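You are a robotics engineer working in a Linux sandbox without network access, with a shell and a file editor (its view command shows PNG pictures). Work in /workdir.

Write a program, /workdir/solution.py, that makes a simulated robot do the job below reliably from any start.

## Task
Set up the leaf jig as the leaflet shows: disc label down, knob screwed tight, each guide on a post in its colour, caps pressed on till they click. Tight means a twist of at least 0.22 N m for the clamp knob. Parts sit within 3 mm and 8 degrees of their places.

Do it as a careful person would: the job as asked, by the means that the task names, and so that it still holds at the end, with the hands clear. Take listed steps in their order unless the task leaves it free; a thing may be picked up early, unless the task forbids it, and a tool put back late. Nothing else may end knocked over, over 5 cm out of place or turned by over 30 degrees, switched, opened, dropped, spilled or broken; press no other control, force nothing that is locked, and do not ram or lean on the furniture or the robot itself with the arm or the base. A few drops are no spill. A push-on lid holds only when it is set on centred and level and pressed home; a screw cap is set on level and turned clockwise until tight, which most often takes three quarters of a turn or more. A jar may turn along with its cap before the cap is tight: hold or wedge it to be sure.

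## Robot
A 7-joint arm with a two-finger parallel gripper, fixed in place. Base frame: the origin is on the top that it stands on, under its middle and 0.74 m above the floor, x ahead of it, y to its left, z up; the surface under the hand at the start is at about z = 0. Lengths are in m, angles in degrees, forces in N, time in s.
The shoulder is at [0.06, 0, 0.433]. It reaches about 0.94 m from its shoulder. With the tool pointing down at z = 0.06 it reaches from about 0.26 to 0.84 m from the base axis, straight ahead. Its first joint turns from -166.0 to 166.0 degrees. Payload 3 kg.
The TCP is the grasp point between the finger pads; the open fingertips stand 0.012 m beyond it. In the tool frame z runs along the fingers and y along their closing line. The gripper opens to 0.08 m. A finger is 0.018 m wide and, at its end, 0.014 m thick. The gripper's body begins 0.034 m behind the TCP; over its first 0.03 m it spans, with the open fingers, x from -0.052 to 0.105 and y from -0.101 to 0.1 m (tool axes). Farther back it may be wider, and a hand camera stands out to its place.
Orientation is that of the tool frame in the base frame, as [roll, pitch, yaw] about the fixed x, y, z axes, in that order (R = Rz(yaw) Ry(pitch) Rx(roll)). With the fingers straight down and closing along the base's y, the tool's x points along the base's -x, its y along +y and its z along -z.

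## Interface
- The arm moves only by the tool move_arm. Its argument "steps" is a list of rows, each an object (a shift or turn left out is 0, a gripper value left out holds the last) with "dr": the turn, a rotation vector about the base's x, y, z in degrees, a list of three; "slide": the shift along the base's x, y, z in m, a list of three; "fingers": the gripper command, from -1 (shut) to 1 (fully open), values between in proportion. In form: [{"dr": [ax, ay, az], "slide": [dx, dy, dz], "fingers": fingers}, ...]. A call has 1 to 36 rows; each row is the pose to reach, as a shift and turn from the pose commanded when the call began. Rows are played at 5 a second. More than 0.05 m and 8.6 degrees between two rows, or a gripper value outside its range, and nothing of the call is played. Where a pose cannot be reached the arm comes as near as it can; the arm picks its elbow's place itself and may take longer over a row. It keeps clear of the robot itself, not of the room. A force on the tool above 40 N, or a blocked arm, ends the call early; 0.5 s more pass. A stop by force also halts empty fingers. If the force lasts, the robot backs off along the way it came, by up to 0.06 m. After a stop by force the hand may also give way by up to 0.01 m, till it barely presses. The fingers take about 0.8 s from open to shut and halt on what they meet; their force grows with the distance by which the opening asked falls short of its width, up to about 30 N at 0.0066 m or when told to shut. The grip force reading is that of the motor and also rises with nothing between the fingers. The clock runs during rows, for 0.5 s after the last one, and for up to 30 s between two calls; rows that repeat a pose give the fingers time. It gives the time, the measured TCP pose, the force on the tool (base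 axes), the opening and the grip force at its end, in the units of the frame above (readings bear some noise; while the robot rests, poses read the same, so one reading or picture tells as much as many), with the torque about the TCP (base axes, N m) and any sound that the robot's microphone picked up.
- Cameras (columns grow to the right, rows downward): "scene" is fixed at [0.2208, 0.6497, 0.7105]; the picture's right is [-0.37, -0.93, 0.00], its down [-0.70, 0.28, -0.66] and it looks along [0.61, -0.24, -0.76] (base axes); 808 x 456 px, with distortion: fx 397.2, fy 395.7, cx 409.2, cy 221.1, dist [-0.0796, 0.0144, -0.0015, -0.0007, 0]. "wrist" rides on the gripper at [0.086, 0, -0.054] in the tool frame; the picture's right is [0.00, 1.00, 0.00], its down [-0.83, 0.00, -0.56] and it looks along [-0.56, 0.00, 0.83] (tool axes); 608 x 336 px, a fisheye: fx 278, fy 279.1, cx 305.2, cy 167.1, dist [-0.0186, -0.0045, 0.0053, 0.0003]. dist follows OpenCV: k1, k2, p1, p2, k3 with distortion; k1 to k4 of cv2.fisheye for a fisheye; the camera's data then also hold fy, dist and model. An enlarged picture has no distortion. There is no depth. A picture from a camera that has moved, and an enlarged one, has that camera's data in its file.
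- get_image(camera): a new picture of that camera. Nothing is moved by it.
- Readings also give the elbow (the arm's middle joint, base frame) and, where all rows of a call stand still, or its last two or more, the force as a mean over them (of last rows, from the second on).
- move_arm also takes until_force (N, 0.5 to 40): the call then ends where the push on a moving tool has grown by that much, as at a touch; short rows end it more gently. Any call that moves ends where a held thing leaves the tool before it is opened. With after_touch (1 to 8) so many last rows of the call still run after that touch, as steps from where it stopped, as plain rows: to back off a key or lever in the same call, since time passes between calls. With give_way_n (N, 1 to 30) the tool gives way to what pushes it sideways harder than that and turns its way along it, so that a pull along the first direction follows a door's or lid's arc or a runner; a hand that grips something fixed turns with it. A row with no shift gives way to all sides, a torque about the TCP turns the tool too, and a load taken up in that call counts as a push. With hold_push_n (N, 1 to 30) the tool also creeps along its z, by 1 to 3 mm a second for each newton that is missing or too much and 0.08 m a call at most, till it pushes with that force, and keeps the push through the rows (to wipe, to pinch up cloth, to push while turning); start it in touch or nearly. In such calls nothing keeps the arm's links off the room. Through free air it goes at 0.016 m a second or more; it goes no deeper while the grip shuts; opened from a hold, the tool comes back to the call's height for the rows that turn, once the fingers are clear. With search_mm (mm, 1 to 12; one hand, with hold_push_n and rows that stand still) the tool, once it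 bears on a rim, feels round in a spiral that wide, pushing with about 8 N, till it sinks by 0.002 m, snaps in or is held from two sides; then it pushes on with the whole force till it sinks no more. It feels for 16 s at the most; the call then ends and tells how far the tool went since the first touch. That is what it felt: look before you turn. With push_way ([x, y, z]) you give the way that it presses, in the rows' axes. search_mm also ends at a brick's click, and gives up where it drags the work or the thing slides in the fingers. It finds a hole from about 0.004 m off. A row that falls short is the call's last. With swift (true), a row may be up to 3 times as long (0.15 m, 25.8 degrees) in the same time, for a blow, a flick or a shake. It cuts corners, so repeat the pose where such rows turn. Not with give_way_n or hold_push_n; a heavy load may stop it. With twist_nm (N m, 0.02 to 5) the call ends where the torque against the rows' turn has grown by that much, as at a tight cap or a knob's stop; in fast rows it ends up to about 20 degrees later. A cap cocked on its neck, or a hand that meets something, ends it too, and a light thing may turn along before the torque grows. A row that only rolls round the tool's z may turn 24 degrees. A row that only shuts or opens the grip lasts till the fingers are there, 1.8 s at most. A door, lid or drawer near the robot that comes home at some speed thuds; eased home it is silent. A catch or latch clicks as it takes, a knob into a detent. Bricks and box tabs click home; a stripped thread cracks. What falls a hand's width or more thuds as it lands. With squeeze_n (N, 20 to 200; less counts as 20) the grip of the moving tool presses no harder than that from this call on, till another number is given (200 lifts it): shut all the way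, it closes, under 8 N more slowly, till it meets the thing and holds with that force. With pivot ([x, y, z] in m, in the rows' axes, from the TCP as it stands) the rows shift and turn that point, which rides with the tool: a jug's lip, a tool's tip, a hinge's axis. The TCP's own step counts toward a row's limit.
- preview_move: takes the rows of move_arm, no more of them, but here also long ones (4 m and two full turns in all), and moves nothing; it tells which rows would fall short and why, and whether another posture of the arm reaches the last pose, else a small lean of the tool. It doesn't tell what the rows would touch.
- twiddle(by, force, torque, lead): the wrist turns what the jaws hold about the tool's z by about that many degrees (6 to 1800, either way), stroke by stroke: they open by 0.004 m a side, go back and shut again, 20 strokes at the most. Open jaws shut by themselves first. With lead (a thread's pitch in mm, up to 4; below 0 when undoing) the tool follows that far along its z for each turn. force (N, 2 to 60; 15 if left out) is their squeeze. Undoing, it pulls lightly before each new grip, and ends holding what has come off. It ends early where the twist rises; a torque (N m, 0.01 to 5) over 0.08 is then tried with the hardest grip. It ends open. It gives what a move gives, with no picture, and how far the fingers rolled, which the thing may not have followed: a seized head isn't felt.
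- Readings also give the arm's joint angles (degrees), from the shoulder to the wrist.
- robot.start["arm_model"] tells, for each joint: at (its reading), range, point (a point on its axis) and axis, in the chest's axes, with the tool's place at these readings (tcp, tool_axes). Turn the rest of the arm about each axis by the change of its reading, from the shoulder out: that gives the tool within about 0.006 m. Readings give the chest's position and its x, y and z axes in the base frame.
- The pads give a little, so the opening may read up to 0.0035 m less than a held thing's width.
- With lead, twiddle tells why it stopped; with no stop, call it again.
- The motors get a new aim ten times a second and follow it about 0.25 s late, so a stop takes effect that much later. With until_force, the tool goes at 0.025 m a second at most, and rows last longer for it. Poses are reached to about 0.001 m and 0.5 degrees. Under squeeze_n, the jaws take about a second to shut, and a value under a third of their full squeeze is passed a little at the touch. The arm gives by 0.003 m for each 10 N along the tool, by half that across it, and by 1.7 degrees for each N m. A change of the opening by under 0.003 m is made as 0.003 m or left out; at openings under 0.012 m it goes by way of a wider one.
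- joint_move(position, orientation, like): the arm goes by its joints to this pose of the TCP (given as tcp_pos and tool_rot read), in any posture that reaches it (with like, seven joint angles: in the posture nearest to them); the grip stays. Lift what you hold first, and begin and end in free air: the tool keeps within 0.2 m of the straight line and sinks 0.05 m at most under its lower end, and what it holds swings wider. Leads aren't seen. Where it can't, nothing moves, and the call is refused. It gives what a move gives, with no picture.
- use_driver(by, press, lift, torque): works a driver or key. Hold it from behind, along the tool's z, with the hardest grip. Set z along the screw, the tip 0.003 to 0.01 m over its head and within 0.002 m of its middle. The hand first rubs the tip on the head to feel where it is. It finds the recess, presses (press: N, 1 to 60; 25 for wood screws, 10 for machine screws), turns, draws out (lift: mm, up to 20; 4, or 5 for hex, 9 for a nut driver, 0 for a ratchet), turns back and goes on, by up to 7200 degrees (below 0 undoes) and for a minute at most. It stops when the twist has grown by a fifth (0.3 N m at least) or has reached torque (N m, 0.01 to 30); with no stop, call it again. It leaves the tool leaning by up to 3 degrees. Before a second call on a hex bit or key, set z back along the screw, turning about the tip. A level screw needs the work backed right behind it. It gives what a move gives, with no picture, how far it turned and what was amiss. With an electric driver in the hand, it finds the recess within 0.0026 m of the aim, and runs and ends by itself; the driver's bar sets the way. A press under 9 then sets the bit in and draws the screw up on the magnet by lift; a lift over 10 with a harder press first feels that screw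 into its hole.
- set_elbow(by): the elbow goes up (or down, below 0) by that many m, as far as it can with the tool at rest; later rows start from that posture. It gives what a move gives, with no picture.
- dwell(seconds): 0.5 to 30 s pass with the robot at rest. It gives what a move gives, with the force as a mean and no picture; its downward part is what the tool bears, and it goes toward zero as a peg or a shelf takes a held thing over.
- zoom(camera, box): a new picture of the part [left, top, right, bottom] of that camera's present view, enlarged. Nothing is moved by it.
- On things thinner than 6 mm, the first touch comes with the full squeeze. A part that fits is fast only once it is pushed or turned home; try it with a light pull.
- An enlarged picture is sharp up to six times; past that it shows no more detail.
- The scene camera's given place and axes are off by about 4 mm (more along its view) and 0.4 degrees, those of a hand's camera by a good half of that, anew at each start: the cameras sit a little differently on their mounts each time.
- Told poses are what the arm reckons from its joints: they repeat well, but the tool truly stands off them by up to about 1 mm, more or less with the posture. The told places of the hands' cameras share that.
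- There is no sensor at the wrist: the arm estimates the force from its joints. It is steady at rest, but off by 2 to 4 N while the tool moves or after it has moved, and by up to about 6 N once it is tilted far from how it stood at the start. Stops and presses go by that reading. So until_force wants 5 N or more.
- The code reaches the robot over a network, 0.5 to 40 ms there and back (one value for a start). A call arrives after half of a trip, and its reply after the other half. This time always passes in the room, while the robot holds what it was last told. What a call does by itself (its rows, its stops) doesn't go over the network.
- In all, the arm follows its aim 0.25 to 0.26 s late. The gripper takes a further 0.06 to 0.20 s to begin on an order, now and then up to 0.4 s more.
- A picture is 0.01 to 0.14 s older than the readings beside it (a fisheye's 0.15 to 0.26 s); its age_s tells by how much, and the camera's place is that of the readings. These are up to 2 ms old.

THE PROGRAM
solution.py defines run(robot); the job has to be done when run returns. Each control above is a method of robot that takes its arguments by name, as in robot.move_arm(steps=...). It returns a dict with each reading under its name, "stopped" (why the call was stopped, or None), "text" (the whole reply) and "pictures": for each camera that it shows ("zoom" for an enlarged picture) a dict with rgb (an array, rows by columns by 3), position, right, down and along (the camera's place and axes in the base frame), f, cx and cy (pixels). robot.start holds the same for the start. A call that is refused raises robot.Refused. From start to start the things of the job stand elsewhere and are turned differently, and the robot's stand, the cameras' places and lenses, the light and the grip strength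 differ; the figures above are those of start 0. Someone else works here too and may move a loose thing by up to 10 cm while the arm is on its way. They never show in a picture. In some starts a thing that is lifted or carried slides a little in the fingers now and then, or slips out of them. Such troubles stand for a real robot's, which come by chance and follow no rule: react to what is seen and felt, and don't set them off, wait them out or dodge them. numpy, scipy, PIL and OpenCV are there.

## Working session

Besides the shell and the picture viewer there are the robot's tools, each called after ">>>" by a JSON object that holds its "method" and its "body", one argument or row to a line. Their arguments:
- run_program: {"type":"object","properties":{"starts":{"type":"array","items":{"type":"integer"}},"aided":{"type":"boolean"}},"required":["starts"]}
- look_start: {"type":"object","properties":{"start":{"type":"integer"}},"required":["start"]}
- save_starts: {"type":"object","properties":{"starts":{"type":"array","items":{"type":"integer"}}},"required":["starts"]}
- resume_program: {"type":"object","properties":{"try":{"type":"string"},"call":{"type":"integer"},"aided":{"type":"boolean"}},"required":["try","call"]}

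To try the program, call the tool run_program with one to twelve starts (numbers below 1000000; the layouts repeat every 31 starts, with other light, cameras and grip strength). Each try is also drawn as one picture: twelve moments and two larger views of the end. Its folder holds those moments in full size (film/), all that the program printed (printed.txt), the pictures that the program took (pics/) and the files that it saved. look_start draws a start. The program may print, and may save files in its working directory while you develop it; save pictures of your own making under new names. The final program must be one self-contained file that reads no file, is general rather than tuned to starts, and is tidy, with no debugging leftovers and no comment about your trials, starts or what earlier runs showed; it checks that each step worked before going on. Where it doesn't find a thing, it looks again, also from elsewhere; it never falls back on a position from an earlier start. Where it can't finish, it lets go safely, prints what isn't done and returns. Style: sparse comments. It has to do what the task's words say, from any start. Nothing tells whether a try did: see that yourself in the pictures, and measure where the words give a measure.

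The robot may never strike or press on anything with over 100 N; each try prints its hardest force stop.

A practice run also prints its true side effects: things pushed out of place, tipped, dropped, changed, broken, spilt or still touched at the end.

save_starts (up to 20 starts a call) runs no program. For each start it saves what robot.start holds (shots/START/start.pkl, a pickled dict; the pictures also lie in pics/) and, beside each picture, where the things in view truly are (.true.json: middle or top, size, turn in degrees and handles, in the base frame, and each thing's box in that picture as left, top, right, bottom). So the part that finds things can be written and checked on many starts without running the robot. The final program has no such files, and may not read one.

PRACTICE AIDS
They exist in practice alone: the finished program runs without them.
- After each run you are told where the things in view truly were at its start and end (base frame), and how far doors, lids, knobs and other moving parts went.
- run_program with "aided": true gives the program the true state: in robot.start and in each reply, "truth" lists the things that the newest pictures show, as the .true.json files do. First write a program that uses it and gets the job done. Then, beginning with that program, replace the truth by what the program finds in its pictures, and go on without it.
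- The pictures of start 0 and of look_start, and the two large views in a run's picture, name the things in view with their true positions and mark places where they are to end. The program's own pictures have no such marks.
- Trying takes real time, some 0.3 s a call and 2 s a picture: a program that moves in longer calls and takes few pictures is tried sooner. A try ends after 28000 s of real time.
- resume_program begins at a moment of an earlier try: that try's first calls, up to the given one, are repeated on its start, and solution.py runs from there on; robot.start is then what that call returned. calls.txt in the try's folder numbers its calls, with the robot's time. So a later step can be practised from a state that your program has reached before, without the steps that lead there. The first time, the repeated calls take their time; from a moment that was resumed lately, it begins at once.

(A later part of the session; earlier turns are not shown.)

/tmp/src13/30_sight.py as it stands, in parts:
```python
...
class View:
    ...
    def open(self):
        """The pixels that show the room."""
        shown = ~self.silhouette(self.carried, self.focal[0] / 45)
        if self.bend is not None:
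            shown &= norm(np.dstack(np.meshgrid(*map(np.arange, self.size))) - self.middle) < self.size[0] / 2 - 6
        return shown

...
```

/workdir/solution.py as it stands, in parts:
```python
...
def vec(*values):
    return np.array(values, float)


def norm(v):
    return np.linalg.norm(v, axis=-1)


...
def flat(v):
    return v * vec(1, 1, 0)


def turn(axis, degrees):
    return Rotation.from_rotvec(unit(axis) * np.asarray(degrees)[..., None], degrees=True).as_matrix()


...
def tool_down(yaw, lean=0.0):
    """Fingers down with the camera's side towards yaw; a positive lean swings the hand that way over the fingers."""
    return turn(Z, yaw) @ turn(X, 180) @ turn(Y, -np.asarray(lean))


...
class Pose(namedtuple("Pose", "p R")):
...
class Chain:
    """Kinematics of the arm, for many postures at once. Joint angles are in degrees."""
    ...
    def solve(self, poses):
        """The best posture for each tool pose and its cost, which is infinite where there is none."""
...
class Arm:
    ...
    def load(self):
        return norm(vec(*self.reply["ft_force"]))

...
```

```bash
cd /workdir; cat src/*.py | cmp - solution.py && echo "solution = final build"; cmp solution.py runs/047_start311/solution.py && echo "same as run 047"; cp solution.py dev/final_v2.py; cd dev; cat > r0.py <<'E'
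exec(open('replay.py').read())
np.set_printoptions(precision=3,suppress=True,linewidth=200)
s=pickle.load(open('/workdir/shots/1/start.pkl','rb'))
c=Chain(s)
print('shoulder',c.shoulder)
rng=np.random.default_rng(0)
# farthest horizontal reach of the TCP at z=0.012, per lean (fingers pointing outward) and camera side
for name,yaw,sg in (('camera inward',180,1),('camera outward',0,-1),('side',90,0)):
  out=[]
  for lean in (0,15,30,45,55,65,75):
    rs=np.arange(0.74,0.95,0.005)
    R=tool_down(yaw,sg*lean) if sg else turn(Y,-lean)@tool_down(yaw)
    poses=[Pose(flat(c.shoulder)+vec(r,0,0.014),R) for r in rs]
    q,cost=c.solve(poses)
    ok=np.isfinite(cost)
    out.append((lean,round(float(rs[ok].max()),3) if ok.any() else None))
  print(name,out)
print('cap from shoulder',norm(flat(vec(.426,.78,0)-c.shoulder)),norm(vec(.426,.78,.007)-c.shoulder))
E
python3 r0.py
```

```text
solution = final build
same as run 047
shoulder [0.06  0.    0.433]
camera inward [(0, 0.775), (15, 0.815), (30, 0.84), (45, 0.84), (55, 0.81), (65, None), (75, None)]
camera outward [(0, 0.775), (15, 0.815), (30, 0.84), (45, 0.84), (55, 0.81), (65, None), (75, None)]
side [(0, 0.775), (15, 0.815), (30, 0.84), (45, 0.84), (55, 0.81), (65, None), (75, None)]
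cap from shoulder 0.8615366333337197 0.961059925590491
```

View /workdir/runs/047_start311/film.png

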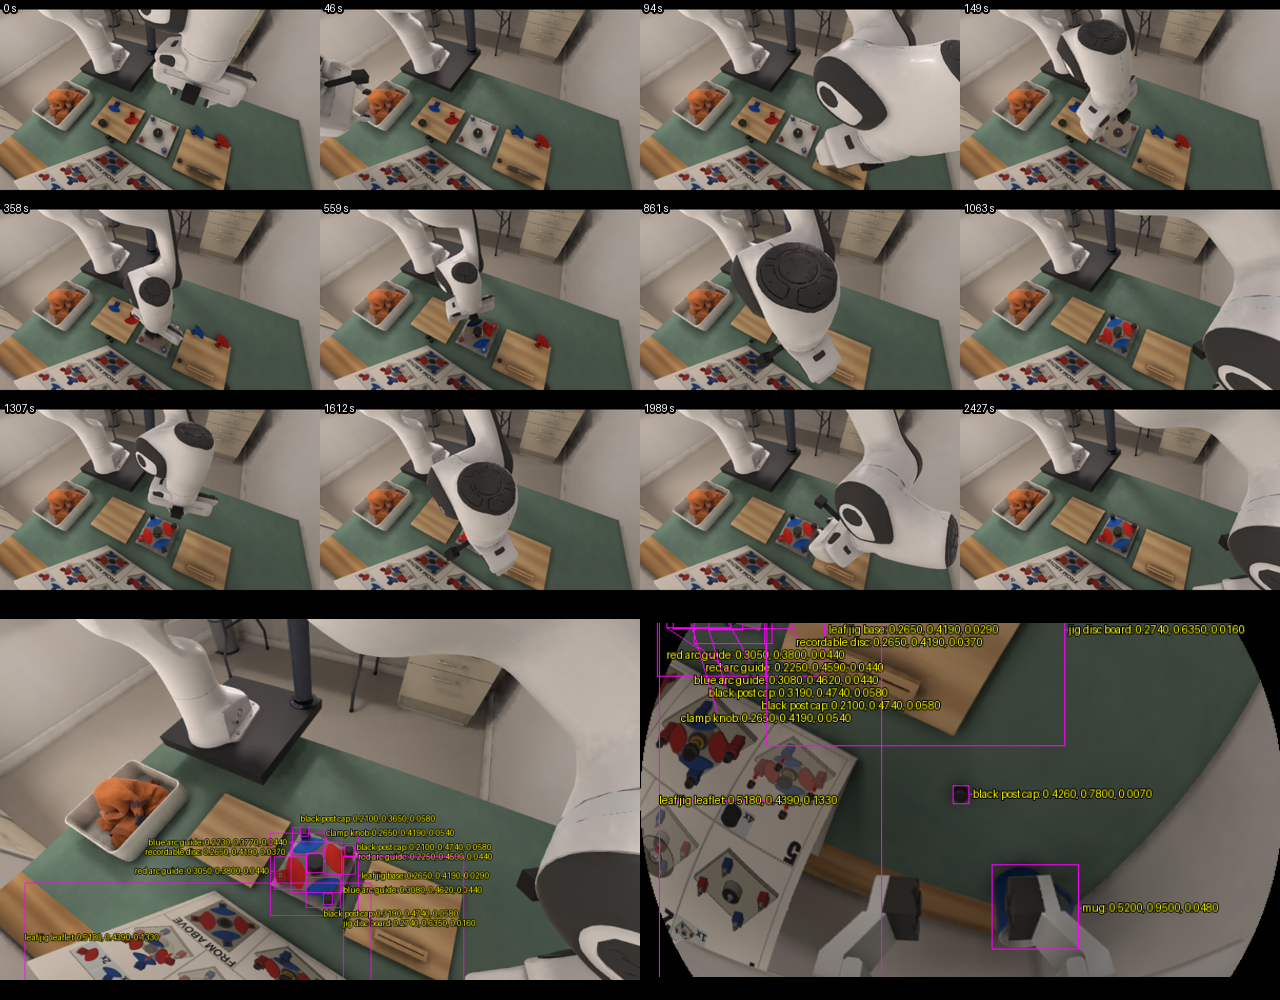

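```bash
cd /workdir; python3 - <<'E'
import glob,pickle,collections,numpy as np
skip=('jig','guide','cap','knob','disc')
d=collections.defaultdict(set); n=0
for f in glob.glob('/workdir/runs/*/replies.pkl'):
    r=pickle.load(open(f,'rb')); s=int(f.split('start')[1].split('/')[0])%31; n+=1
    for x in r:
        x=x if isinstance(x,dict) else x[2]
        if isinstance(x,dict):
            for t in x.get('truth') or []:
                if not any(k in t['name'] for k in skip):
                    c=t.get('centre') or t.get('middle') or t.get('top')
                    d[t['name']].add((s,round(c[0],2),round(c[1],2),round(c[2],3),tuple(t.get('size') or ())))
print(n,'runs')
for k,v in d.items():
    v=sorted(v); rr=[np.hypot(a[1]-.06,a[2]) for a in v]
    print(k,'layouts',len({a[0] for a in v}),'size',v[0][4],'mid z',{a[3] for a in v},'dist from shoulder axis %.2f..%.2f'%(min(rr),max(rr)))
E
grep -h -v "^The leaf\|^Not done" runs/047_start3*/printed.txt | sort | uniq -c | sort -rn
```

```text
139 runs
orange club t-shirt layouts 31 size () mid z {0.039, 0.037} dist from shoulder axis 0.28..0.32
shirt basket layouts 31 size (0.205, 0.225, 0.065) mid z {0.033, 0.032} dist from shoulder axis 0.28..0.32
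mug layouts 31 size (0.116, 0.078, 0.095) mid z {0.048} dist from shoulder axis 1.01..1.15
rigging stand layouts 2 size (0.12, 0.12, 0.033) mid z {-0.253} dist from shoulder axis 0.47..0.52
flasher keel board layouts 4 size (0.26, 0.23, 0.024) mid z {-0.258} dist from shoulder axis 0.73..0.79
flasher float board layouts 6 size (0.26, 0.23, 0.024) mid z {-0.258} dist from shoulder axis 0.24..0.32
core rod layouts 9 size (0.013, 0.088, 0.013) mid z {-0.391} dist from shoulder axis 0.64..0.89
mould rod board layouts 15 size (0.26, 0.22, 0.022) mid z {-0.399} dist from shoulder axis 0.71..0.84
mould nut board layouts 18 size (0.26, 0.22, 0.023) mid z {-0.398} dist from shoulder axis 0.23..0.32
sinker mould base layouts 14 size (0.26, 0.11, 0.06) mid z {-0.38} dist from shoulder axis 0.41..0.55
green rotor hub layouts 2 size (0.056, 0.056, 0.024) mid z {-0.246} dist from shoulder axis 0.17..0.20
green leaf vane layouts 1 size (0.089, 0.027, 0.024) mid z {-0.244} dist from shoulder axis 0.31..0.31
      6 Trying again: there is no clear way to the cap
      4 Trying again: there is no room to look
      4 Trying again: no cap was found
      3 Trying again: the cap is no longer where it was
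      2 Trying again: the blue guide is no longer where it was
      1 Trying again: there is no room to set the cap down
      1 Trying again: the red guide is no longer where it was
      1 Trying again: the knob is no longer where it was
      1 Trying again: no knob was found
      1 Stopped: too many tries failed
```

View /workdir/runs/047_start312/film.png

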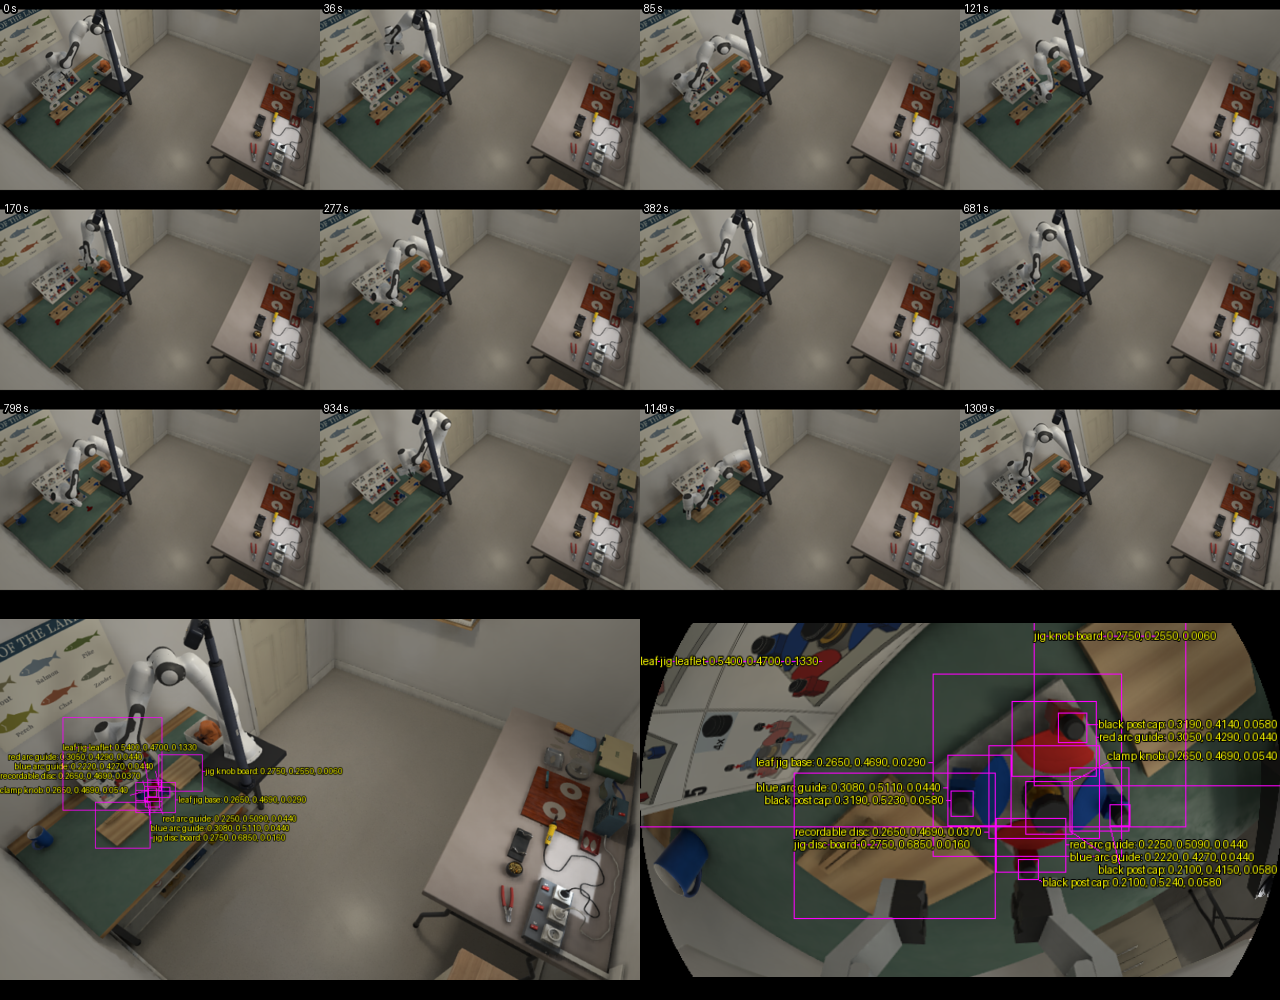

